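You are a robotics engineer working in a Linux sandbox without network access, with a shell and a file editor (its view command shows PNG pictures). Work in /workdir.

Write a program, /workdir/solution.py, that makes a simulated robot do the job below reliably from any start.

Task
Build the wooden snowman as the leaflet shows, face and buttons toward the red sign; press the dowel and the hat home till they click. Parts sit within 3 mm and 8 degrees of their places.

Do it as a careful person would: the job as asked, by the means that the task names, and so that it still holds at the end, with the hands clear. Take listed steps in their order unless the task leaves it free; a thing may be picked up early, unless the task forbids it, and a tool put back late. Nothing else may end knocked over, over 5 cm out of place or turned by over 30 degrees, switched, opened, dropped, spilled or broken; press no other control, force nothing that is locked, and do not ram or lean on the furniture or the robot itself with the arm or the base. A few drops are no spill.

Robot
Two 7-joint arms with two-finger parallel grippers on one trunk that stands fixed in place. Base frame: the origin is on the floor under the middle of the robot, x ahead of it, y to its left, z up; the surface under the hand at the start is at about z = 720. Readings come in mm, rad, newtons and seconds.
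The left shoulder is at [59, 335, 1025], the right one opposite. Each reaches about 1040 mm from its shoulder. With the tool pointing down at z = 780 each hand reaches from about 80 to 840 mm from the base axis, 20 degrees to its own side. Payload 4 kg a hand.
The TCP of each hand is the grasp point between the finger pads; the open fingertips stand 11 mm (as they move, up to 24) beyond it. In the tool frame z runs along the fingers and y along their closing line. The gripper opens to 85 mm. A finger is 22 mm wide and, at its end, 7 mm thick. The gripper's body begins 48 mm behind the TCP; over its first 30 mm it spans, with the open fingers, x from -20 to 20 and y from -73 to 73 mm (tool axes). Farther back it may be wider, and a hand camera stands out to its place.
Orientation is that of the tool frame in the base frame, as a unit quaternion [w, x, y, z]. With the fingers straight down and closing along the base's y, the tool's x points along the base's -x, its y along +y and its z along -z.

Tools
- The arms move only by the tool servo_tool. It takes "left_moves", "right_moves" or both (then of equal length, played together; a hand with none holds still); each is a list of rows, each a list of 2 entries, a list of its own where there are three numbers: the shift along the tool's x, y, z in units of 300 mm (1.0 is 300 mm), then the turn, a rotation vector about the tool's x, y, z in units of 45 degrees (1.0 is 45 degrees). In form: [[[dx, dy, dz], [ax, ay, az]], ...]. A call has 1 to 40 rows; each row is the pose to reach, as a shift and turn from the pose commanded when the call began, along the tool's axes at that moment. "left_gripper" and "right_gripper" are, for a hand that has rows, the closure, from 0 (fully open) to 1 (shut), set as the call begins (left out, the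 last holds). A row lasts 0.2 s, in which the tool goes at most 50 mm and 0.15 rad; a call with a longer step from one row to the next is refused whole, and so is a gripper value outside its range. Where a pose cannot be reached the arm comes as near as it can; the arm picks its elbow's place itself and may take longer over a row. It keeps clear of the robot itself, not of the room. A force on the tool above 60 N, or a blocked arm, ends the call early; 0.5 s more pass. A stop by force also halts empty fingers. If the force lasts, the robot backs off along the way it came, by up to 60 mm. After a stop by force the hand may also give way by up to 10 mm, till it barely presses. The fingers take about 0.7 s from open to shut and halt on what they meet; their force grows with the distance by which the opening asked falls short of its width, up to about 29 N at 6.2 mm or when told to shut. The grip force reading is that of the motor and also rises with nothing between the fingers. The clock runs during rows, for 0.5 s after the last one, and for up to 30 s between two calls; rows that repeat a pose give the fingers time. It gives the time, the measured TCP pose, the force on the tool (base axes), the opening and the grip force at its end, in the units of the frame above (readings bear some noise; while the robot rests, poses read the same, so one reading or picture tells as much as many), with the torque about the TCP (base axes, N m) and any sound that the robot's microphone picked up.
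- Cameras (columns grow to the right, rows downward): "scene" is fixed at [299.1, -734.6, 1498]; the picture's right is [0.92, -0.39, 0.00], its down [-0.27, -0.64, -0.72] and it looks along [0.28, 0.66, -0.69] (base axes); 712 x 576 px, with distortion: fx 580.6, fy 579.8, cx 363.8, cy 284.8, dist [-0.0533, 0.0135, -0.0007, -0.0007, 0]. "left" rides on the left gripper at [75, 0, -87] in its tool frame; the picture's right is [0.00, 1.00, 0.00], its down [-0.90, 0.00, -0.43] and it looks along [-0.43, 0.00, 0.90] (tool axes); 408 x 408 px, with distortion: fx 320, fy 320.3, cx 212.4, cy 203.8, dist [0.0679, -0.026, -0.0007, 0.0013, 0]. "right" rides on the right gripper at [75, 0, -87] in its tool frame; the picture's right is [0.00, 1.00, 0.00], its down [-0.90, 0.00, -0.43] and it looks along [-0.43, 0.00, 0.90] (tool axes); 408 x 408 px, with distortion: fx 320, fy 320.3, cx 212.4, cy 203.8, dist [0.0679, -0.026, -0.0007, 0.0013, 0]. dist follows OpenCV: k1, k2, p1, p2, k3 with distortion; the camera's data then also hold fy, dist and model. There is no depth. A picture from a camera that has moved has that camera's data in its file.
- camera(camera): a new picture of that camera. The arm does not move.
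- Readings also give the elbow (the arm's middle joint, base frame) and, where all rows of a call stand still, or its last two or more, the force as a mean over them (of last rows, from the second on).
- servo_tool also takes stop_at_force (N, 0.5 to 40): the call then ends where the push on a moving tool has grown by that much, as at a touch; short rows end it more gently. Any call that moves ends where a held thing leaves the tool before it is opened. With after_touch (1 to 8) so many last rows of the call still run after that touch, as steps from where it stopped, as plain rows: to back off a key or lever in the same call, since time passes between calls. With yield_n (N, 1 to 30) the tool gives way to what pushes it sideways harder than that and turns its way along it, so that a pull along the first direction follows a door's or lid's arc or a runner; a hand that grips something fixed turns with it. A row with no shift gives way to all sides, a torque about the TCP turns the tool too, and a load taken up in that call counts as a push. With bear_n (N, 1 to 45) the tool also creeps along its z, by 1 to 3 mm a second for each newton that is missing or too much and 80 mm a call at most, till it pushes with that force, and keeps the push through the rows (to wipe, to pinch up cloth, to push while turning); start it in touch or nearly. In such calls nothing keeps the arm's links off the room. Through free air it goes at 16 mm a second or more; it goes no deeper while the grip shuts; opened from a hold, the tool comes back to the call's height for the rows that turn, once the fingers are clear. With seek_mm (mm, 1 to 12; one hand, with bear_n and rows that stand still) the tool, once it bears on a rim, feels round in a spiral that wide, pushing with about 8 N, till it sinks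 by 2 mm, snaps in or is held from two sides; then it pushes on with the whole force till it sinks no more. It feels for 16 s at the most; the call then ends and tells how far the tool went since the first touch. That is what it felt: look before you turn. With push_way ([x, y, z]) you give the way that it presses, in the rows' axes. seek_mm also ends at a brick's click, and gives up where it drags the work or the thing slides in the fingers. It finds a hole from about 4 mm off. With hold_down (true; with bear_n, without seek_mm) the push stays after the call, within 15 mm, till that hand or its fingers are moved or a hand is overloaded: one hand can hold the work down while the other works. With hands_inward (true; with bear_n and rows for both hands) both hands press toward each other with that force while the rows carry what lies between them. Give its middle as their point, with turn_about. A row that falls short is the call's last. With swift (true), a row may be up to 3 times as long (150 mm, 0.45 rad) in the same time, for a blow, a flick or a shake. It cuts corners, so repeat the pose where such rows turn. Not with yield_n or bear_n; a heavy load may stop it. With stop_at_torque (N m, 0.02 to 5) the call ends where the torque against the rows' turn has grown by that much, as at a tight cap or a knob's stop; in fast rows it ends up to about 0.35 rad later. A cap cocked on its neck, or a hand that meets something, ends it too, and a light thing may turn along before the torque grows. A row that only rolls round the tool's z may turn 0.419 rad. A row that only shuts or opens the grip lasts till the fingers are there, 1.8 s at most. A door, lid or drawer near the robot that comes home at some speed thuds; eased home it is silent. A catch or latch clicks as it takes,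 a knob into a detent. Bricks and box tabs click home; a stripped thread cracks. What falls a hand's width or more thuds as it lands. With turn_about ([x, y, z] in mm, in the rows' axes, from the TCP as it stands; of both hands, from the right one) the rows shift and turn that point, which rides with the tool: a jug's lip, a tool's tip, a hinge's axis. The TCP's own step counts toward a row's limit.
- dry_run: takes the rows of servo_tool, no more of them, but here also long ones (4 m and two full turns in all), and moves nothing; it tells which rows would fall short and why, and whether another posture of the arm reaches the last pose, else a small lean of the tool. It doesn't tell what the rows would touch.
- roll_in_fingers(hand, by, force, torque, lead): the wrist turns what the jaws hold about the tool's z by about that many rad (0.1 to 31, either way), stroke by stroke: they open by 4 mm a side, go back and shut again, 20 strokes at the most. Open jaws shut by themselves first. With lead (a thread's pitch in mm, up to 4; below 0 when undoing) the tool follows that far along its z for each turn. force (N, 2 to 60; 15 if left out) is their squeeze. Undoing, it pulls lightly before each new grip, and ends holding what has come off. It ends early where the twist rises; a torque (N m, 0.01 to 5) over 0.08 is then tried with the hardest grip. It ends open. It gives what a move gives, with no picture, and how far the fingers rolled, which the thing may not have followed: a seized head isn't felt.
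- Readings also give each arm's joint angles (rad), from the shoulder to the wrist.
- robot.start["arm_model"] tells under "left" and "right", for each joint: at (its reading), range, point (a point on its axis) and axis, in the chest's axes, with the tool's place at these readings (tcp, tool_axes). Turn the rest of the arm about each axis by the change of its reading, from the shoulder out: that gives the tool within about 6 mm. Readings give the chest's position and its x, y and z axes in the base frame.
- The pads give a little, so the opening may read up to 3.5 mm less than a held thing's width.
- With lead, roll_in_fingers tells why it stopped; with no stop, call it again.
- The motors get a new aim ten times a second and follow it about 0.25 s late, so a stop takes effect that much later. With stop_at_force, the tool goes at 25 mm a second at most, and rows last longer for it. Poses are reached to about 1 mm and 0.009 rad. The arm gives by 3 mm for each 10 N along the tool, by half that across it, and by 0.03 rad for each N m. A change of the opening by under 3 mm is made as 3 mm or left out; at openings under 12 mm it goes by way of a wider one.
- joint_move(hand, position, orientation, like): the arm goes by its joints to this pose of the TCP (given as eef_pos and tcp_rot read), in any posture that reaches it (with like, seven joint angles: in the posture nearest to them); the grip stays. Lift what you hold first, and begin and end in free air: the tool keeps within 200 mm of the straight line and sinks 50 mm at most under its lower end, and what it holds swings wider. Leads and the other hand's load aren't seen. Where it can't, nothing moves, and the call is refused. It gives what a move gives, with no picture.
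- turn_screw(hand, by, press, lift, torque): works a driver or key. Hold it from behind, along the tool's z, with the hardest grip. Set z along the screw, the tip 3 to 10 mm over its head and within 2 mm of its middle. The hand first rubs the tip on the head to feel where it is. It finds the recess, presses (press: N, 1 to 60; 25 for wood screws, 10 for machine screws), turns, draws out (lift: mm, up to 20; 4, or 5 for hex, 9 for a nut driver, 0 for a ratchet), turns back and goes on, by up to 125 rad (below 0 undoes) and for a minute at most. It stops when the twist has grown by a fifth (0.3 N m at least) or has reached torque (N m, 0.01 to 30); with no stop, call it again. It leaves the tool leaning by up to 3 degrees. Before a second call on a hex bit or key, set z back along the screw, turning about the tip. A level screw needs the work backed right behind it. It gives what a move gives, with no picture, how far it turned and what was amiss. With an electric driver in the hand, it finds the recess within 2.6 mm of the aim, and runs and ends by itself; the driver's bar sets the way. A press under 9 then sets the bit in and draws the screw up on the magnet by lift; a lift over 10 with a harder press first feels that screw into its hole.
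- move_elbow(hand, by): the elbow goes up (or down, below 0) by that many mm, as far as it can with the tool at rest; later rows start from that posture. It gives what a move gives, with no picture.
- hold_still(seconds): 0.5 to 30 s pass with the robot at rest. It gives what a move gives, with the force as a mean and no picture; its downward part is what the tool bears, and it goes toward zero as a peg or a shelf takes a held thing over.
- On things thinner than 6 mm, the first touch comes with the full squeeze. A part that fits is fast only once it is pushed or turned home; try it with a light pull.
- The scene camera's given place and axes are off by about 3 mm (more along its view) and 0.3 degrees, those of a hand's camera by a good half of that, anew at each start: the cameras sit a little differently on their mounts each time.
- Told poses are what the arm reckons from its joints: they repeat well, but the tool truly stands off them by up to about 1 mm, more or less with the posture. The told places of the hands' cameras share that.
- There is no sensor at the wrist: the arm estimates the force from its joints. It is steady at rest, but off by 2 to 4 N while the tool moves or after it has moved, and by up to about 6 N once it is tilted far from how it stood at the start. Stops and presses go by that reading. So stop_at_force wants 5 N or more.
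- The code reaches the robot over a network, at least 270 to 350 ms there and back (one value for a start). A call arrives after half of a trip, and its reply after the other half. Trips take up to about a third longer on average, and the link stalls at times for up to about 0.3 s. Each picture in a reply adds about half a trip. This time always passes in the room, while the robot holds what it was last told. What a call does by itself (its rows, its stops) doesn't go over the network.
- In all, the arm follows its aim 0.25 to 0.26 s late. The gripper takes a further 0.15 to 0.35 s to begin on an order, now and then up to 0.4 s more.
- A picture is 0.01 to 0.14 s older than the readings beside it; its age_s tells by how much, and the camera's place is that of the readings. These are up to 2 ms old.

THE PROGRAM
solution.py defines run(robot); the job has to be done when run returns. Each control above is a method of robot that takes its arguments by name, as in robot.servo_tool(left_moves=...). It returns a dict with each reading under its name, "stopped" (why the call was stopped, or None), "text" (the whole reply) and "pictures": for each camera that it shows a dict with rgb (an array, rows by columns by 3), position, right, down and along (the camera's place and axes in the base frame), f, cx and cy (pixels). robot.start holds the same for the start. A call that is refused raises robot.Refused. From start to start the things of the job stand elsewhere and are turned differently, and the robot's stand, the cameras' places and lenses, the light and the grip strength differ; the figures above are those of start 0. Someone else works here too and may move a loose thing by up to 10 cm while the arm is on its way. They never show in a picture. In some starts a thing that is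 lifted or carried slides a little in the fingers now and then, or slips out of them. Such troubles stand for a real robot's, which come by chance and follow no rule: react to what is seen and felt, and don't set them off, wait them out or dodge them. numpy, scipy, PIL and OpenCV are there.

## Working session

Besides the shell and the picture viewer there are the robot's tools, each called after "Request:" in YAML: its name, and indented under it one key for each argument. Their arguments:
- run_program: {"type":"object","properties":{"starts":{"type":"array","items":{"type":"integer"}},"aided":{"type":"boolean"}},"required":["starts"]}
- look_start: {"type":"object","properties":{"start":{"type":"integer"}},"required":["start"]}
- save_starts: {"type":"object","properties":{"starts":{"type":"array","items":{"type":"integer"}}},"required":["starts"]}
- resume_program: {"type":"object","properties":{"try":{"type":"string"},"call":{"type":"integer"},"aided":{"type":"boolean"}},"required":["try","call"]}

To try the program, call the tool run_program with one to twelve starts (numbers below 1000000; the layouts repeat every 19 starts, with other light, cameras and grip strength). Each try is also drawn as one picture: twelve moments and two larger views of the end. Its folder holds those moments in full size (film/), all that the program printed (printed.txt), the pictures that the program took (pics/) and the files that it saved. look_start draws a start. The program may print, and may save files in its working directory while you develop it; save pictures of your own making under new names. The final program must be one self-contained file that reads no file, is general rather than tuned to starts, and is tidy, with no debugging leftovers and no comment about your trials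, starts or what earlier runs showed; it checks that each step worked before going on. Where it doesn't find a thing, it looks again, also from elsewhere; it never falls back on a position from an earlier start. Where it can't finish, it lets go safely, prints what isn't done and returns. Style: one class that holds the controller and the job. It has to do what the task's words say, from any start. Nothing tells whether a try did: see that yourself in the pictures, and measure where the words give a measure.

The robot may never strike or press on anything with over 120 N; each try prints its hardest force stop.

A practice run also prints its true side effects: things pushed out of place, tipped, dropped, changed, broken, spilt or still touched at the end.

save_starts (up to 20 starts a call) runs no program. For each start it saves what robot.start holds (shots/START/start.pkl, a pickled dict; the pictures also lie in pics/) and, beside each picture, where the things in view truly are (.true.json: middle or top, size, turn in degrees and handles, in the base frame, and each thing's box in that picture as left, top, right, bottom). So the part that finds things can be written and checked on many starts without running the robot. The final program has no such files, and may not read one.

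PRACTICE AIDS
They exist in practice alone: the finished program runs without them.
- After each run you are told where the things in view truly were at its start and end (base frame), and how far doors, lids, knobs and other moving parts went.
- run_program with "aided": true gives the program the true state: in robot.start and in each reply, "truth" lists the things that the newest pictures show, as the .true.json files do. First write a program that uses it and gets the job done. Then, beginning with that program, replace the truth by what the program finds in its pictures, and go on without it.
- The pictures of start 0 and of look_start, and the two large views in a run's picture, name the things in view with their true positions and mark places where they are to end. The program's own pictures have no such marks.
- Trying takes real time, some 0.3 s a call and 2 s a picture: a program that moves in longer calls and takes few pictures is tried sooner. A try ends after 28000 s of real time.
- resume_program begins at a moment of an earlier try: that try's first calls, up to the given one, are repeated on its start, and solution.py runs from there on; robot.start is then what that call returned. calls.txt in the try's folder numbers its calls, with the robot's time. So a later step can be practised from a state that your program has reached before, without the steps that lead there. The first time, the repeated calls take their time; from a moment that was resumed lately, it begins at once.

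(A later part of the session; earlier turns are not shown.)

```bash
cd /workdir && cat src/c_vision.py
```

```text
# ---------------------------------------------------------------- seeing

MOUNT = pose(CAMERA_AT, np.column_stack([Y, np.cross(CAMERA_WAY, Y), CAMERA_WAY]))
BOARD_BLUE = np.array([71.0, 102.0, 141.5])
FLOOR_PLAN = np.stack(np.broadcast_arrays(np.arange(300, 1000, 3.0), np.arange(-700, 700, 3.0)[:, None], 0), -1)


def project(view, points):
    local = (points - place(view.camera)) @ view.camera[:3, :3]
    x, y = np.moveaxis(local[..., :2] / np.maximum(local[..., 2:], 1), -1, 0)
    k1, k2, p1, p2, k3 = view.dist
    r = np.minimum(x * x + y * y, 2)
    radial = 1 + r * (k1 + r * (k2 + r * k3))
    bent = np.stack([x * radial + 2 * p1 * x * y + p2 * (r + 2 * x * x),
                     y * radial + p1 * (r + 2 * y * y) + 2 * p2 * x * y], -1)
    return bent * view.focal + view.centre


def rays(view, pixels):
    ideal = (np.asarray(pixels, float).reshape(-1, 1, 2) - view.centre) / view.focal
    flat = cv2.undistortPoints(ideal, np.eye(3), view.dist).reshape(-1, 2)
    return unit(np.column_stack([flat, np.ones(len(flat))]) @ view.camera[:3, :3].T)


def on_level(view, pixels, height):
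    """Where the rays through some pixels meet a level plane."""
    ways, eye = rays(view, pixels), place(view.camera)
    return eye + ways * ((height - eye[2]) / np.minimum(ways[:, 2:], -1e-3))


def sample(image, pixels):
    grid = pixels.astype(np.float32).reshape(len(pixels), -1, 2)
    return cv2.remap(image, grid, None, cv2.INTER_LINEAR).reshape(pixels.shape[:-1] + image.shape[2:])


def covered(view, solids, grow):
    """A view in which what these solids hide is marked as unseen."""
    free = view.free.copy()
    for solid in solids:
        if ((solid - place(view.camera)) @ view.camera[:3, 2]).min() > 5:
            hull = cv2.convexHull(project(view, solid).round().astype(np.int32))
            cv2.fillConvexPoly(free, hull, 0)
            cv2.polylines(free, [hull], True, 0, 2 * grow)
    return Record(**{**vars(view), 'free': free})


def finger_solids(opening):
    tip, half = fingertip(opening), opening / 2
    return [solid for side in (1, -1) for solid in (
        box(pose((0, side * (half + 3.7), tip - 19)), 11.2, 3.9, 19.2),
        box(pose((0, side * (half + 14), tip - 48)), 14, 14, 16))]


def balance(rgb):
    """Gains that give the project board its own blue, or None where too little of it shows."""
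    colours = rgb[::3, ::3].reshape(-1, 3).astype(float)
    blue = colours[(colours[:, 2] > 1.45 * colours[:, 0] + 8) & (colours[:, 1] > 1.15 * colours[:, 0])]
    if len(blue) < 0.08 * len(colours):
        return None
    return BOARD_BLUE / np.median(blue[blue.sum(1) >= np.median(blue.sum(1))], axis=0)


def make_view(picture, hand, at_tool, mount, opening, gains):
    view = Record(hand=hand, tool=at_tool, camera=at_tool @ mount, dist=np.array(picture['dist'], float),
                  focal=np.array([picture['f'], picture['fy']]), centre=np.array([picture['cx'], picture['cy']]),
                  image=(picture['rgb'] * gains).astype(np.float32), maps={})
    view.free = np.pad(np.ones(np.array(view.image.shape[:2]) - 6, np.float32), 3)
    return covered(view, [carried(at_tool, solid) for solid in finger_solids(opening)], 4)


def ramp(values, none, full):
    return np.clip((values - none) / (full - none), 0, 1)


def likeness(view, colour):
    """How much each pixel has a colour, from 0 to 1."""
    if not view.maps:
        r, g, b = np.moveaxis(cv2.GaussianBlur(view.image, (0, 0), 0.7), -1, 0)
        light = (r + g + b) / 3
        warm, rosy, sallow = np.array([r - b, r - g, g - b]) / (3 * light + 30)
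        plain = ramp(abs(warm + 0.015), 0.09, 0.06)
        view.maps.update({
            'light': light,
            'white': plain * ramp(light, 85, 125),
            'paper': plain * ramp(light, 60, 80),
            'dark': ramp(light, 90, 72) * ramp(abs(warm + 0.02), 0.13, 0.09),
            'red': ramp(rosy, 0.08, 0.16) * ramp(sallow, 0.085, 0.055),
            'orange': ramp(warm, 0.1, 0.2) * ramp(rosy, 0.08, 0.13) * ramp(sallow, 0.03, 0.07),
            'brown': ramp(rosy, -0.01, 0.04) * ramp(rosy, 0.22, 0.17) * ramp(light, 130, 105),
            'wood': ramp(warm, -0.02, 0.07) * ramp(light, 60, 90) * ramp(rosy, 0.14, 0.1),
            'green': ramp(-rosy, 0.04, 0.1) * ramp(sallow, 0.0, 0.05),
            'blue': ramp(-warm, 0.1, 0.16)})
    return view.maps[colour]


def outline(part, frame, view):
    """Points of a part that lie on its outline or on a mark's rim in a view, with their normals there."""
    points, normals, kinds = [], [], []
    hulls = []
    for solid in part.solids:
        pixels = project(view, carried(frame, solid)).astype(np.float32)
        order = cv2.convexHull(pixels, returnPoints=False)[:, 0]
        hulls.append((solid[np.r_[order, order[0]]], pixels[np.r_[order, order[0]]]))
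    for corners, pixels in hulls:
        run = np.r_[0, np.cumsum(norm(np.diff(pixels, axis=0)) + 1e-6)]
        stops = np.arange(0, run[-1], max(2.0, run[-1] / 240))
        edge = np.searchsorted(run, stops, 'right') - 1
        share = ((stops - run[edge]) / np.diff(run)[edge])[:, None]
        way = pixels[edge + 1] - pixels[edge]
        there = pixels[edge] + way * share
        on_part = corners[edge] * (1 - share) + corners[edge + 1] * share
        keep = (on_part[:, 2] > part.shown[0]) & (on_part[:, 2] < part.shown[1])
        for _, other in hulls:
            if other is not pixels:
                keep &= [cv2.pointPolygonTest(other, (float(u), float(v)), True) < -1.5 for u, v in there]
        points.append(on_part[keep])
        normals.append(unit(way[:, ::-1] * [1, -1])[keep])
        kinds.append(np.zeros(keep.sum()))
    for spot in part.marks:
        where = frame @ spot.frame
        if where[:3, 2] @ unit(place(view.camera) - place(where)) > 0.3:
            rim = carried(spot.frame, RING[::max(1, round(5 / spot.radius))] * spot.radius)
            pixels = project(view, carried(frame, rim))
            way = np.roll(pixels, 1, 0) - np.roll(pixels, -1, 0)
            points.append(rim)
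            normals.append(unit(way[:, ::-1] * [1, -1]))
            kinds.append(np.ones(len(rim)))
    return np.concatenate(points), np.concatenate(normals), np.concatenate(kinds) > 0


def edges(part, frame, view, reach):
    """The picture's edges within some pixels of the part's outline."""
    points, normals, is_mark = outline(part, frame, view)
    pixels = project(view, carried(frame, points))
    seen = sample(view.free, pixels) > 0.99
    points, normals, is_mark, pixels = points[seen], normals[seen], is_mark[seen], pixels[seen]
    if not len(points):
        return Record(view=view, points=points, normals=normals, is_mark=is_mark, pixels=pixels, tried=0)
    steps = np.arange(-reach - 1.5, reach + 1.6, 0.5)
    lines = pixels[:, None] + normals[:, None] * steps[:, None]
    sideways = normals[:, None, ::-1] * [0.8, -0.8]
    colours = sum(sample(view.image, lines + sideways * k) for k in (-1, 0, 1)) / 3
    change = colours[:, 4:] - colours[:, :-4]
    strength = np.where(is_mark[:, None], np.maximum(change.sum(-1), 0) / math.sqrt(3), norm(change))
    offsets = steps[2:-2]
    peaks = (strength[:, 1:-1] >= strength[:, :-2]) & (strength[:, 1:-1] > strength[:, 2:])
    merit = peaks * np.sqrt(strength[:, 1:-1]) * np.exp(-0.5 * (offsets[1:-1] / reach) ** 2)
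    own = sample(likeness(view, part.colour), lines)
    merit *= 0.25 + np.where(is_mark[:, None], 0, np.maximum(own[:, :-6] - own[:, 6:], 0))
    best, rows = merit.argmax(1) + 1, np.arange(len(points))
    before, top, after = (strength[rows, best + k] for k in (-1, 0, 1))
    offset = offsets[best] + 0.25 * (after - before) / np.maximum(2 * top - before - after, 1e-3)
    good = (merit.max(1) > 0) & (top > 9)
    return Record(view=view, points=points[good], normals=normals[good], is_mark=is_mark[good],
                  pixels=(pixels + normals * offset[:, None])[good], tried=len(points))


def misses(found, frame):
    """By how many pixels the edges lie outside the outline of a part at this pose."""
    return ((found.pixels - project(found.view, carried(frame, found.points))) * found.normals).sum(-1)


def nudged(frame, change, axes):
    return moved(turned(frame, axes @ change[3:6]), axes @ change[:3])


def solve(residuals, spread, start, scale):
    """Robust least squares; each unknown is expected at zero within its spread."""
    values = np.array(start, float)
    free = np.flatnonzero(spread)
    for _ in range(3):
        now = residuals(values)
        slopes = np.column_stack([(residuals(values + 0.01 * np.eye(len(values))[i]) - now) / 0.01 for i in free])
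        weighted = slopes.T / (1 + (now / scale) ** 2) ** 2
        prior = 1 / spread[free] ** 2
        values[free] -= np.linalg.solve(weighted @ slopes + np.diag(prior), weighted @ now + prior * values[free])
    return values


def fit(part, frame, views, spread, axes=np.eye(3), reaches=(9, 6, 4, 2.5, 1.5)):
    """The pose near a guess at which a part's outline meets the edges, and the share of the outline that does.

    spread tells how far the guess may be off: three shifts and three turns, along the given axes."""
    spread, change = np.r_[spread, 0.4, 0.6], np.zeros(8)
    for reach in reaches:
        found = [edges(part, nudged(frame, change, axes), view, reach) for view in views]
        if sum(len(f.points) for f in found) < 12:
            return frame, 0.0

        def residuals(values):
            trial = nudged(frame, values, axes)
            return np.concatenate([misses(f, trial) - np.where(f.is_mark, values[7], values[6]) for f in found])
        change = solve(residuals, spread, change, reach * 0.7)
    return nudged(frame, change, axes), (abs(residuals(change)) < 1).sum() / sum(f.tried for f in found)


def window(image, corner, size):
    """A cut of an image that is zero beyond its border."""
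    return cv2.warpAffine(image, np.float32([[1, 0, -corner[0]], [0, 1, -corner[1]]]), tuple(int(n) for n in size))


def match(part, frame, view, reach, level=True):
    """Slides a part's silhouette by up to so many pixels to where its colour lies inside and not around it.

    Gives how well it fits there (None where too little of it shows) and the pose, shifted on its level or
    else across the line of sight."""
    eye = place(view.camera)
    solids = solids_of(part, frame)[:1 if part.colour == 'orange' else None]
    if min(((solid - eye) @ view.camera[:3, 2]).min() for solid in solids) < 30:
        return None, frame
    pixels = [project(view, solid) for solid in solids]
    band = max(3, round(4 * view.focal[0] / norm(place(frame) - eye)))
    corner = np.floor(np.concatenate(pixels).min(0)) - band - 2
    size = (np.concatenate(pixels).max(0) - corner + band + 3).astype(int)
    inside = np.zeros(size[::-1], np.float32)
    for hull in pixels:
        cv2.fillConvexPoly(inside, cv2.convexHull(((hull - corner) * 16).astype(np.int32)), 1, shift=4)
    around = cv2.dilate(inside, cv2.getStructuringElement(cv2.MORPH_ELLIPSE, (2 * band + 1,) * 2)) - inside
    free = window(view.free, corner - reach, size + 2 * reach)
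    colour = window(likeness(view, part.colour), corner - reach, size + 2 * reach) * free
    seen = [cv2.matchTemplate(free, kernel, cv2.TM_CCORR) for kernel in (inside, around)]
    within, without = (cv2.matchTemplate(colour, kernel, cv2.TM_CCORR) / (area + 1)
                       for kernel, area in zip((inside, around), seen))
    shown = np.minimum(seen[0] / inside.sum(), seen[1] / around.sum() * 1.3)
    scores = (within - without) * ramp(shown, 0.1, 0.5)
    row, column = np.unravel_index(scores.argmax(), scores.shape)
    if shown[row, column] < 0.3:
        return None, frame
    pixel = project(view, place(frame)) + [column - reach, row - reach]
    at = on_level(view, pixel, place(frame)[2]) if level else eye + rays(view, pixel) * norm(place(frame) - eye)
    return float(scores[row, column]), pose(at[0], frame[:3, :3])


def patches(part, view, height, count=6):
    """The places on a level where a view shows a patch of a part's colour and breadth."""
    depth = (place(view.camera)[2] - height) / max(0.5, -view.camera[2, 2])
    breadth = max(3.0, 2 * part.radius * view.focal[0] / depth)
    colour = likeness(view, part.colour) * view.free
    stands_out = cv2.GaussianBlur(colour, (0, 0), breadth / 4) - 1.3 * cv2.GaussianBlur(colour, (0, 0), breadth * 0.8)
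    spacing = int(min(max(breadth, part.half * view.focal[0] / depth), 40)) | 1
    rows, columns = np.nonzero((stands_out >= cv2.dilate(stands_out, np.ones((spacing, spacing)))) & (stands_out > 0.04))
    order = np.argsort(-stands_out[rows, columns])[:count]
    return on_level(view, np.column_stack([columns, rows])[order], height) if len(order) else []


def agreement(part, frame, views):
    """How well some views agree that a part lies at this pose."""
    scores = [score for score, _ in (match(part, frame, view, 2) for view in views) if score is not None]
    return (sum(scores) + max(scores)) / (len(scores) + 1) if scores else 0.0


def sightings(part, attitudes, views):
    """Where a part may lie in one of its attitudes: (score, pose), the likeliest first."""
    found = []
    for view in views:
        for at in patches(part, view, np.mean([place(frame)[2] for frame in attitudes])):
            reach = int(0.7 * max(part.half, part.radius) * view.focal[0] / norm(at - place(view.camera)))
            pixel = project(view, at)
            tries = [match(part, pose(on_level(view, pixel, place(frame)[2])[0], frame[:3, :3]), view, reach)
                     for frame in attitudes]
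            score, frame = max(tries, key=lambda entry: entry[0] or 0)
            if (score or 0) > 0.3:
                frame = match(part, frame, view, 6)[1]
                found.append((agreement(part, frame, views), frame))
    kept = []
    for score, frame in sorted(found, key=lambda entry: -entry[0]):
        if all(norm((place(frame) - place(other))[:2]) > 20 for _, other in kept):
            kept.append((score, frame))
    return kept


def mark_scores(part, frames, views):
    """For each pose of a ball, how much of its holes and dots falls on dark places of the pictures."""
    scores = np.zeros(len(frames))
    for view in views:
        eye, light = place(view.camera), likeness(view, 'light')
        scale = view.focal[0] / norm(place(frames[0]) - eye)
        kernel = cv2.getStructuringElement(cv2.MORPH_ELLIPSE, (int(14 * scale) | 1,) * 2)
        dark = cv2.GaussianBlur(1 - light / (cv2.morphologyEx(light, cv2.MORPH_CLOSE, kernel) + 1), (0, 0), 0.4 * scale)
        evidence = (np.minimum(dark, 0.6) - 0.15) * view.free
        for spot in part.marks:
            points = carried(frames @ spot.frame, np.vstack([np.zeros(3), RING[::12] * 0.55 * spot.radius]))
            facing = ((frames[:, :3, :3] @ spot.frame[:3, 2]) * unit(eye - points[:, 0])).sum(-1)
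            scores += sample(evidence, project(view, points)).mean(-1) * ramp(facing, 0.12, 0.45) * min(spot.radius, 3.5)
    return scores


def likeliest_turn(part, frame, views, upright):
    """The pose of a ball that its holes and dots tell, and by how much it beats all that differ from it."""
    steps = np.arange(0 if upright else 900) + 0.5
    ways = [heading(a, e) for a, e in zip(steps * 137.508, np.degrees(np.arcsin(steps / 450 - 1)))]
    axes = np.array([along(place(frame), way) for way in [Z, -Z] + ways])
    bored = Record(marks=part.marks[:2])
    axes = axes[np.union1d([0, 1], np.argsort(-mark_scores(bored, axes, views))[:24])]
    frames = (axes[:, None] @ np.array([turn(Z * yaw) for yaw in range(0, 360, 360 if part.round else 4)])).reshape(-1, 4, 4)
    scores = mark_scores(part, frames, views) + 0.4 * (abs(frames[:, 2, 2]) > 0.999)
    best = frames[scores.argmax()]
    alike = abs(frames[:, :3, 2] @ best[:3, 2]) > 0.9 if part.round else norm(turn_of(inverse(best) @ frames)) < 25
    return best, scores.max() - scores[~alike].max(initial=-9 if upright else 0)


def banded(frame, views):
    """The crown's pose with the green band at its lower end."""
    def green(end):
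        band = carried(frame, RING * PARTS['crown'].radius + Z * end * 10)
        outward = RING @ frame[:3, :3].T
        return sum((sample(likeness(view, 'green') * view.free, project(view, band))
                    * ((outward * unit(place(view.camera) - band)).sum(-1) > 0.2)).sum() for view in views)
    return frame if green(-1) >= green(1) else frame @ turn(X * 180)


def crossing(points, views):
    """The point nearest to the lines of sight through one point for each view."""
    across = [np.eye(3) - np.outer(way, way) for way in (unit(p - place(view.camera)) for p, view in zip(points, views))]
    weights = np.array(across) + 1e-3 * np.eye(3)
    return np.linalg.solve(weights.sum(0), sum(weight @ point for weight, point in zip(weights, points)))


def recognised(part, guesses, views, spread, reach=30):
    """The best fit of a part that sets out from some guesses at its pose: (pose, share of its outline seen)."""
    tries = []
    for guess in guesses:
        found = [(view, *match(part, guess, view, reach)) for view in views]
        found = [(view, score, place(frame)) for view, score, frame in found if score is not None]
        if found:
            seen, scores, points = zip(*found)
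            tries.append((np.mean(scores), pose(crossing(points, seen), guess[:3, :3])))
    starts = [frame for score, frame in sorted(tries, key=lambda entry: -entry[0])[:3] if score > 0.3]
    if len(guesses) == 1:
        starts += guesses
    return max([fit(part, frame, views, spread) for frame in starts], key=lambda entry: entry[1], default=(guesses[0], 0))


def fitted_mount(views, stands):
    """The camera's mount, and the stand's place, at which the stand lies alike in all views."""
    found = [edges(PARTS['stand'], stand, view, 1.5) for view, stand in zip(views, stands)]
    middle = pose((*place(np.mean(stands, 0))[:2], BOARD + PARTS['stand'].half))

    def residuals(values):
        result = []
        for f, stand in zip(found, stands):
            f.view.camera = f.view.tool @ MOUNT @ nudged(pose(), values, np.eye(3))
            gaps = misses(f, pose(place(middle) + values[6:9], stand[:3, :3])) - np.where(f.is_mark, values[10], values[9])
            result.append(gaps * np.where(f.is_mark, 0.25, 0.15))
        return np.concatenate(result)
    values = solve(residuals, np.array([1.6, 1.6, 2.5, 0.17, 0.17, 0.17, 9, 9, 0.2, 0.3, 0.6]), np.zeros(11), 10)
    return MOUNT @ nudged(pose(), values, np.eye(3)), place(middle) + values[6:9]


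def from_above(views, colour, height):
    """Where on the floor plan the views show a colour at this height."""
    pixels = [project(view, FLOOR_PLAN + Z * height) for view in views]
    shown = sum(sample(likeness(view, colour) * view.free, at) for view, at in zip(views, pixels))
    return (shown > 0.5 * sum(sample(view.free, at) for view, at in zip(views, pixels)) + 0.1).astype(np.uint8)


def board_in(views):
    """The corners of the project board, or None if it is unseen."""
    blue = cv2.morphologyEx(from_above(views, 'blue', BOARD), cv2.MORPH_OPEN, np.ones((9, 9)))
    points = FLOOR_PLAN[blue > 0][:, :2].astype(np.float32)
    return cv2.boxPoints(cv2.minAreaRect(points)) if len(points) > 1000 else None


def leaflet_in(views):
    """The pose of the leaflet's sheet: at the middle of its foot, x into it, z up along it. None if unseen."""
    xs, ys = FLOOR_PLAN[0, :, 0], FLOOR_PLAN[:, 0, 1]
    paper = cv2.morphologyEx(from_above(views, 'paper', TABLE) * (xs > 500), cv2.MORPH_OPEN, np.ones((4, 4)))
    count, labels, stats, _ = cv2.connectedComponentsWithStats(cv2.dilate(paper, np.ones((21, 1))))
    if count < 2 or stats[1:, cv2.CC_STAT_HEIGHT].max() < 80:
        return None
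    sheet = (labels == 1 + stats[1:, cv2.CC_STAT_HEIGHT].argmax()) & (paper > 0)
    y, x = ys[sheet.any(1)], xs[sheet.argmax(1)][sheet.any(1)]
    slants = np.radians(np.arange(-20, 20.1, 0.5))
    depths = x - np.tan(slants)[:, None] * y
    votes = (abs(depths[:, :, None] - depths[:, None]) < 4).sum(-1)
    best, anchor = np.unravel_index(votes.argmax(), votes.shape)
    middle = np.mean(np.percentile(y[abs(depths[best] - depths[best, anchor]) < 6], [1, 99]))
    foot = (depths[best, anchor] + math.tan(slants[best]) * middle - 4, middle, TABLE)
    return pose(foot) @ turn(Z * -math.degrees(slants[best])) @ turn(Y * LEAFLET_SLANT)
```

```bash
cd /workdir && cat src/b_parts.py src/e_motion.py
```

```text
# ---------------------------------------------------------------- the kit's parts

RING = np.array([heading(a) for a in np.arange(0, 360, 7.5)])
TABLE, BOARD, LEAFLET_SLANT = 720.0, 726.0, 26.0
ARM_ELEVATION, TAILS = 25.0, -145.0
SIGN_AT = pose((44, 0, 17))


def lathe(*profile):
    """Points of a convex body of revolution with these (z, radius) rings."""
    return np.concatenate([RING * radius + Z * z for z, radius in profile])


def rod(radius, start, end, chamfer):
    return lathe((start, radius - chamfer), (start + chamfer, radius), (end - chamfer, radius),
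                 (end, radius - chamfer))


def box(frame, *half):
    return carried(frame, np.array(list(itertools.product((-1, 1), repeat=3))) * half)


def mark(at, normal, radius):
    """A round dark place on a surface: a hole or a dot of paint."""
    return Record(frame=along(at, normal), radius=radius)


def dot(ball_radius, azimuth, elevation, radius):
    way = heading(azimuth, elevation)
    return mark(way * math.sqrt(ball_radius ** 2 - radius ** 2), way, radius)


def bore(half, radius):
    return [mark(Z * half, Z, radius), mark(-Z * half, -Z, radius)]


def shape(colour, radius, half, solids, marks=(), **traits):
    """A part's model. girth bounds it about its axis; raised is its middle's height on its rest; a part that is
    round may sit at any turn about its axis, and one that is reversible either way up."""
    usual = dict(girth=radius, raised=None, round=False, reversible=False, shown=(-math.inf, math.inf))
    return Record(colour=colour, radius=radius, half=half, solids=solids, marks=marks, **{**usual, **traits})


def ball(radius, half, dots):
    rings = [(z, math.sqrt(radius ** 2 - z ** 2)) for z in half * np.sin(np.linspace(-1, 1, 17)) / math.sin(1)]
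    return shape('white', radius, half, [lathe(*rings)], bore(half, 5.65) + [dot(radius, *spot) for spot in dots],
                 round=not dots, reversible=not dots)


def twig():
    branches = [carried(along(Z * 19, (0, side * 10.5, 8)), rod(1.9, 0, 13.2, 0.4)) for side in (1, -1)]
    return shape('brown', 3.25, 32, [rod(3.25, -32.3, 31.3, 0.8)] + branches, girth=11, raised=16)


def scarf():
    ring = lathe(*[(4 * math.sin(a), 20 * math.cos(a)) for a in np.linspace(-1.3, 1.3, 11)])
    tails = [box(turn(Z * (TAILS + a)) @ pose(X * 22), 8, 3.5, 2) for a in (13, -13)]
    return shape('red', 20, 4, [ring] + tails, bore(4, 5.5))


def cut(part, low, high):
    """The stretch of a part that shows between two places on its axis."""
    solids = [np.clip(solid, (-math.inf, -math.inf, low), (math.inf, math.inf, high)) for solid in part.solids]
    return Record(**{**vars(part), 'solids': solids, 'shown': (low + 0.1, high - 0.1)})


PARTS = {
    'stand': shape('wood', 52, 10, [lathe((10, 50.5))], [mark(Z * 10, Z, 5.2)]),
    'sign': shape('red', 7, 7, [box(pose(), 1.5, 24, 7)], girth=24),
    'dowel': shape('wood', 4.85, 78, [rod(4.85, -78, 78, 1)], round=True, reversible=True),
    'large ball': ball(28, 23, []),
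    'buttoned ball': ball(23, 19, [(90, ARM_ELEVATION, 3.7), (-90, ARM_ELEVATION, 3.7),
                                   (0, 24, 2.5), (0, 0, 2.5), (0, -24, 2.5)]),
    'scarf': scarf(),
    'head': ball(19, 16, [(0, 0, 3.5), (24, 25, 2.0), (-24, 25, 2.0), (37, -20, 1.3), (-37, -20, 1.3),
                          (19, -32, 1.3), (-19, -32, 1.3), (0, -35, 1.3)]),
    'brim': shape('dark', 23, 2.5, [rod(23, -2.5, 2.5, 0.5)], bore(2.5, 6), raised=11.5, round=True, reversible=True),
    'crown': shape('dark', 15, 13, [rod(15, -13, 13, 0.8)], round=True),
    'nose': shape('orange', 5.5, 20, [lathe((-8.3, 5.5), (4.5, 5.5), (20.5, 1.5)), rod(3.2, -19.4, -7, 0.8)], raised=16),
    'left twig': twig(),
    'right twig': twig(),
}
STANDING_DOWEL, DOWEL_TOP = cut(PARTS['dowel'], -48, 80), cut(PARTS['dowel'], 58, 80)

# The leaflet's steps: the height of each stacked part over the stand's middle, and for each plugged part its host,
# the direction of its socket and how far its middle lies from the host's.
STACKED = {'dowel': 74, 'large ball': 33, 'buttoned ball': 75, 'scarf': 98, 'head': 118, 'brim': 136.5, 'crown': 152}
PLUGGED = {'nose': ('head', heading(0), 27), 'left twig': ('buttoned ball', heading(-90, ARM_ELEVATION), 43.3),
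           'right twig': ('buttoned ball', heading(90, ARM_ELEVATION), 43.3)}
STEPS = [*STACKED, *PLUGGED]
HOSTS = {**dict.fromkeys(STACKED, 'dowel'), 'dowel': 'stand', **{name: entry[0] for name, entry in PLUGGED.items()}}
PRESSED, TWIGS = ('dowel', 'crown'), ('left twig', 'right twig')
SOCKET_DEPTH = 13.0
HOLD_DEPTH = {'nose': 4, 'left twig': 8, 'right twig': 8}

# What the kit's parts rest on at first, as upright cylinders on the board: radius and height.
RESTS = {'dowel': (12.5, 30), 'brim': (18, 9), 'nose': (19, 16), 'left twig': (27, 16), 'right twig': (27, 16)}


def distance_from(part, frame, points):
    """How far points lie outside the cylinder, or the ball, that holds a part."""
    local = (points - place(frame)) @ frame[:3, :3]
    gap = np.hypot(np.maximum(norm(local[..., :2]) - part.girth, 0), np.maximum(abs(local[..., 2]) - part.half, 0))
    return np.maximum(gap, norm(local) - part.radius) if part.colour == 'white' else gap


def balls_of(part, frame):
    """Balls (x, y, z, radius) that cover a part."""
    size = min(part.girth, part.half)
    centres = RING[::6] * (part.girth - size) if part.girth > part.half else \
        np.outer(np.linspace(-1, 1, 9) * (part.half - size), Z)
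    return np.column_stack([carried(frame, centres), np.full(len(centres), size)])


def solids_of(part, frame):
    return [carried(frame, solid) for solid in part.solids]


def underside(part, frame):
    """The height of a part's lowest point."""
    return min(solid[:, 2].min() for solid in solids_of(part, frame))


def restings(name):
    """The ways in which a part may rest over the origin, the usual one first: (model, poses)."""
    part = PARTS[name]
    standing = [pose(Z * (BOARD + part.half))]

    def lying(height, yaws):
        return [along(Z * (BOARD + height), heading(yaw), Z) for yaw in yaws]
    if name in PLUGGED:
        return [(part, lying(height, range(0, 360, 10))) for height in (part.raised, part.radius)]
    return {'dowel': [(STANDING_DOWEL, standing), (part, lying(part.radius, range(0, 180, 4)))],
            'scarf': [(part, [standing[0] @ turn(Z * yaw) for yaw in range(0, 360, 15)])],
            'brim': [(part, [pose(Z * (BOARD + PARTS['brim'].raised))]), (part, standing)],
            'crown': [(part, standing), (part, lying(part.radius, range(0, 180, 15)))]}.get(name, [(part, standing)])


def righted(name, frame):
    """Of the poses in which a part looks the same, the one whose z, or for a plugged part whose x, is most up."""
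    if name == 'nose' or name in ('dowel', 'crown') and abs(frame[2, 2]) < 0.5:
        return along(place(frame), frame[:3, 2], Z)
    if name in PLUGGED:
        return frame if frame[2, 0] > 0 else frame @ turn(Z * 180)
    if frame[2, 2] < 0 and (PARTS[name].reversible or name == 'scarf'):
        return frame @ turn(heading(TAILS) * 180)
    return frame


def holds(name):
    """The ways to take a part: tool poses in its frame with the TCP where the pads touch it, each with a cost."""
    if name in PLUGGED:
        lying = along((0, 0, 0), X, -Z)
        at, tilts = {'nose': (6.5, (0, 10, 20))}.get(name, (0, (25, 35, 45)))
        return [(pose(Z * at) @ lying @ tool((0, 0, 0), 0, tilt, roll), 0) for tilt in tilts for roll in (0, 180)]
    azimuths, tilts, at = range(0, 360, 15), range(0, 181, 15), 0
    if name == 'scarf':
        azimuths, tilts = [TAILS + a + b for a in (0, 180) for b in range(-30, 31, 10)], (0, 5, 10, 15)
    elif name == 'dowel':
        tilts, at = (0, 15, 30, 45, 60, 90), 66
    return [(tool(Z * at, azimuth, tilt, roll), 0.3 * min(tilt, 180 - tilt) + 10 * (roll == 0))
            for azimuth in azimuths for tilt in tilts for roll in (180, 0)]


# ---------------------------------------------------------------- the robot and its job

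HIGH = 970.0
TRIES = 12
JOINT_STIFFNESS = 1.0e6


class SnowmanBuilder:
    """Controls both arms and builds the snowman step by step, checking each step by eye or by feel."""

    def __init__(self, robot):
        self.robot = robot
        self.readings = dict(robot.start)
        chest = pose(robot.start['chest position'], np.array(robot.start['chest axes']).T)
        self.arms = {hand: arm_of(robot.start['arm_model'][hand], chest) for hand in HANDS}
        self.aim = {hand: self.tool(hand) for hand in HANDS}
        self.mount = {hand: MOUNT for hand in HANDS}
        self.gains = {hand: None for hand in HANDS}
        self.held = {hand: None for hand in HANDS}
        self.where = {}
        self.rests = {}
        self.board = None
        self.leaflet = None
        self.calibrated = set()
        self.built = []
        self.clicks = 0
        self.snapped = set()

    # ------------------------------------------------------------ readings

    def tool(self, hand):
        rotation = Rotation.from_quat(np.roll(self.readings[hand + '_tcp_rot'], -1))
        return pose(self.readings[hand + '_eef_pos'], rotation.as_matrix())

    def joints(self, hand):
        return np.array(self.readings[hand + '_joint angles'])

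    def opening(self, hand):
        return min(self.readings[hand + '_gripper_width'], FULL_OPENING)

    def force(self, hand):
        return np.array(self.readings[hand + '_ft_force'])

    def note(self, reply):
        """Takes in a reply, and raises if a hand has lost what it held."""
        self.readings.update(reply)
        self.clicks += any(text.startswith('heard') and ('snap' in text or 'click' in text)
                           for text in reply['text'].splitlines())
        for hand, load in self.held.items():
            if load and self.opening(hand) < 0.5 * load.width:
                self.held[hand], self.aim[hand] = None, self.tool(hand)
                raise RuntimeError(f'the {load.name} slipped out of the fingers')

    def picture(self, hand):
        picture = self.robot.camera(camera=hand)['pictures'][hand]
        gains = balance(picture['rgb'])
        if gains is not None:
            self.gains[hand] = gains
        return make_view(picture, hand, self.tool(hand), self.mount[hand], self.opening(hand),
                         np.ones(3) if self.gains[hand] is None else self.gains[hand])

    # ------------------------------------------------------------ room to move

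    def gaps(self, points, ignore=()):
        """How far each point is from the nearest known thing on the table."""
        gap = np.full(points.shape[:-1], 1e3)
        things = {**{name: (PARTS[name], frame) for name, frame in self.where.items()}, **self.rests}
        for name, (part, frame) in things.items():
            if name not in ignore:
                gap = np.minimum(gap, distance_from(part, frame, points))
        if self.leaflet is not None:
            ahead, aside, up = np.moveaxis((points - place(self.leaflet)) @ self.leaflet[:3, :3], -1, 0)
            gap = np.minimum(gap, np.hypot(np.maximum(-ahead, 0), np.maximum(np.maximum(abs(aside) - 230, up - 330), 0)))
        return gap

    def hand_balls(self, hand, opening=None):
        balls = gripper_balls(self.opening(hand) if opening is None else opening)
        if self.held[hand] is None:
            return balls
        return np.vstack([balls, balls_of(PARTS[self.held[hand].name], self.held[hand].grip)])

    def clearance(self, hand, joints, opening=None, ignore=()):
        """The least gap in each posture between an arm and the things, the table or the other arm."""
        points, radii = arm_balls(self.arms[hand], joints, self.hand_balls(hand, opening))
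        gap = self.gaps(points, ignore) - radii
        gap = np.minimum(gap, points[..., 2] - radii - np.where(radii < 4, TABLE - 3, BOARD))
        if 'other arm' not in ignore:
            other = OTHER[hand]
            others, sizes = arm_balls(self.arms[other], self.joints(other), self.hand_balls(other))
            gap = np.minimum(gap, (norm(points[..., None, :] - others) - sizes).min(-1) - radii - 15)
        return gap.min(-1)

    # ------------------------------------------------------------ moving

    def servo(self, hand, path, opening=None, **options):
        """Sends the tool through these poses; tells whether it was let go all the way."""
        while path:
            base = inverse(self.aim[hand])
            steps = list(itertools.takewhile(lambda step: norm(turn_of(step)) < 165, (base @ p for p in path[:40])))
            options[hand + '_moves'] = [[(place(s) / 300).tolist(), (turn_of(s) / 45).tolist()] for s in steps]
            if opening is not None:
                options[hand + '_gripper'] = float(np.clip(1 - opening / FULL_OPENING, 0, 1))
            reply = self.robot.servo_tool(**options)
            self.note(reply)
            self.aim[hand], path = path[len(steps) - 1], path[len(steps):]
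            if reply['stopped'] or 'short' in reply['text']:
                self.aim[hand] = self.tool(hand)
                return False
        return True

    def move(self, hand, goal, step=20, opening=None, rest=1, **options):
        return self.servo(hand, line(self.aim[hand], goal, step) + [goal] * rest, opening, **options)

    def set_opening(self, hand, opening):
        self.servo(hand, [self.aim[hand]] * 2, opening)

    def give(self, hand, way):
        """How the tool shifts and turns for each newton that pushes it along a direction."""
        jac = jacobian(*forward(self.arms[hand], self.joints(hand)), 1)
        change = jac @ jac[:3].T @ way / JOINT_STIFFNESS
        return np.r_[change[:3], np.degrees(change[3:])]

    def push(self, hand, goal, way, limit, point=np.zeros(3), step=2.5):
        """Moves along a direction to a pose in short steps, till a click or a force limit in N; then eases off.

        A point of the tool is steered along its line against the arm's give. Tells how far short it ends."""
        def miss():
            return place(goal @ pose(point)) - place(self.tool(hand) @ pose(point))
        clicks, give, left = self.clicks, self.give(hand, way), miss() @ way
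        soft = give[:3] @ way
        free_trim = place(self.aim[hand] @ pose(point)) - place(self.tool(hand) @ pose(point))
        load_trim, lag, blocked = np.zeros(3), 0.0, 0.0

        def aim(short, lag):
            at = moved(goal, free_trim + load_trim * lag - way * short)
            return nudged(at, give * lag / soft, np.eye(3))
        for _ in range(60):
            if left < 0.4 or lag > limit * soft or self.clicks > clicks:
                break
            stride = min(step, left + 0.3)
            depth, short = left - stride - lag, left - stride * (1 - blocked)
            going = self.move(hand, aim(short, short - depth), step=step + 2)
            before, left = left, miss() @ way
            lag, blocked = left - depth, np.clip(1.3 - 1.6 * (before - left) / stride, 0, 1)
            if lag < 3:
                free_trim = free_trim + 0.4 * (miss() - way * left)
            else:
                load_trim = load_trim + 0.4 * (miss() - way * left) / lag
            if not going:
                break
        if lag > 1.5:
            self.move(hand, aim(left, 0), step=8)
        return left

    def routes(self, hand, goal):
        """Ways to a pose, the lowest first; each is a list of legs (by joints or not, poses, postures)."""
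        arm, start = self.arms[hand], self.aim[hand]
        step = 30 if self.held[hand] else 45
        top = max(place(start)[2], place(goal)[2])
        for height, back in ((0, 0), (top + 40, 0), (HIGH, 0), (HIGH, 120), (HIGH + 90, 120)):
            first, last = (moved(p, Z * max(0, height - place(p)[2]) + unit(arm.points[1] - place(p)) * [back, back, 0])
                           for p in (start, goal))
            rise, sink = line(start, first, step), line(last, goal, step)
            risen = followed(arm, self.joints(hand), rise)
            if risen is None:
                continue
            for laps in (0, 1, -1):
                path = line(first, last, step, laps) + sink
                crossed = followed(arm, risen[-1], path) if len(path) < 70 else None
                if crossed is not None:
                    yield height, [(False, rise + path, np.vstack([risen, crossed]))]
            (posture,), (room,) = postures(arm, [last])
            sunk = followed(arm, posture, sink) if room > 0.03 and height >= HIGH else None
            if sunk is not None:
                yield height, [(False, rise, risen), (True, [last], np.linspace(risen[-1], posture, 30)),
                               (False, sink, sunk)]

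    def go(self, hand, goal, opening=None, ignore=(), may_park=True):
        """Brings the tool to a pose by a way that touches nothing; tells whether it got there."""
        arm = self.arms[hand]
        (easy,), (room,) = postures(arm, [goal])
        widest = max(self.opening(hand), opening or 0)
        ends = self.clearance(hand, np.array([self.joints(hand), easy]), widest, (*ignore, 'other arm'))
        needed = min(12, ends.min() - 1.5, self.clearance(hand, self.joints(hand), widest, ignore) - 1.5)
        best = None
        for height, legs in self.routes(hand, goal):
            joints = np.vstack([leg[2] for leg in legs])
            if self.clearance(hand, np.vstack([joints, (joints[1:] + joints[:-1]) / 2]), widest, ignore).min() < needed:
                continue
            strain = max(0, abs(joints[-1] - easy)[:4].max() - 0.3) + 3 * max(0, min(room, 0.3) - joint_room(arm, joints[-1]))
            cost = len(joints) + 100 * strain + 15 * len(legs)
            if best is None or cost < best[0]:
                best = cost, legs
            if strain == 0 and len(joints) < 45:
                break
        if best is None:
            return may_park and self.park(OTHER[hand]) and self.go(hand, goal, opening, ignore, False)
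        for by_joints, path, joints in best[1]:
            if by_joints:
                if not self.swing_over(hand, path[0], joints[-1]):
                    return False
            elif not self.servo(hand, path + [path[-1]], opening):
                return False
        return True

    def swing_over(self, hand, goal, posture):
        orientation = np.roll(Rotation.from_matrix(goal[:3, :3]).as_quat(), 1)
        try:
            reply = self.robot.joint_move(hand=hand, position=place(goal).tolist(), orientation=orientation.tolist(),
                                          like=posture.tolist())
        except self.robot.Refused:
            return False
        self.note(reply)
        self.aim[hand] = self.tool(hand) if reply['stopped'] else goal
        return not reply['stopped']

    def park(self, hand):
        """Takes an empty hand out of the other one's way; tells whether it moved."""
        spot = np.array([430, SIDE[hand] * 430, HIGH + 30])
        if self.held[hand] or norm(place(self.aim[hand]) - spot) < 60:
            return False
        return self.go_to_best(hand, [(tool(spot, azimuth), 0) for azimuth in range(0, 360, 30)], may_park=False)

    def go_to_best(self, hand, choices, opening=None, margin=12, ignore=(), may_park=True):
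        """Goes to the best of several (pose, cost) that is in reach and clear; tells whether there was one."""
        if not choices:
            return False
        joints, room = postures(self.arms[hand], [goal for goal, _ in choices])
        costs = [cost for _, cost in choices] + 8 * abs(joints - self.joints(hand)).sum(-1) + cramp(room)
        idle = ('other arm',) if may_park and not self.held[OTHER[hand]] else ()
        usable = (room > 0.12) & (self.clearance(hand, joints, opening, (*ignore, *idle)) > margin)
        order = [i for i in np.argsort(costs) if usable[i]]
        return any(self.go(hand, choices[i][0], opening, ignore, may_park) for i in order[:8])
```

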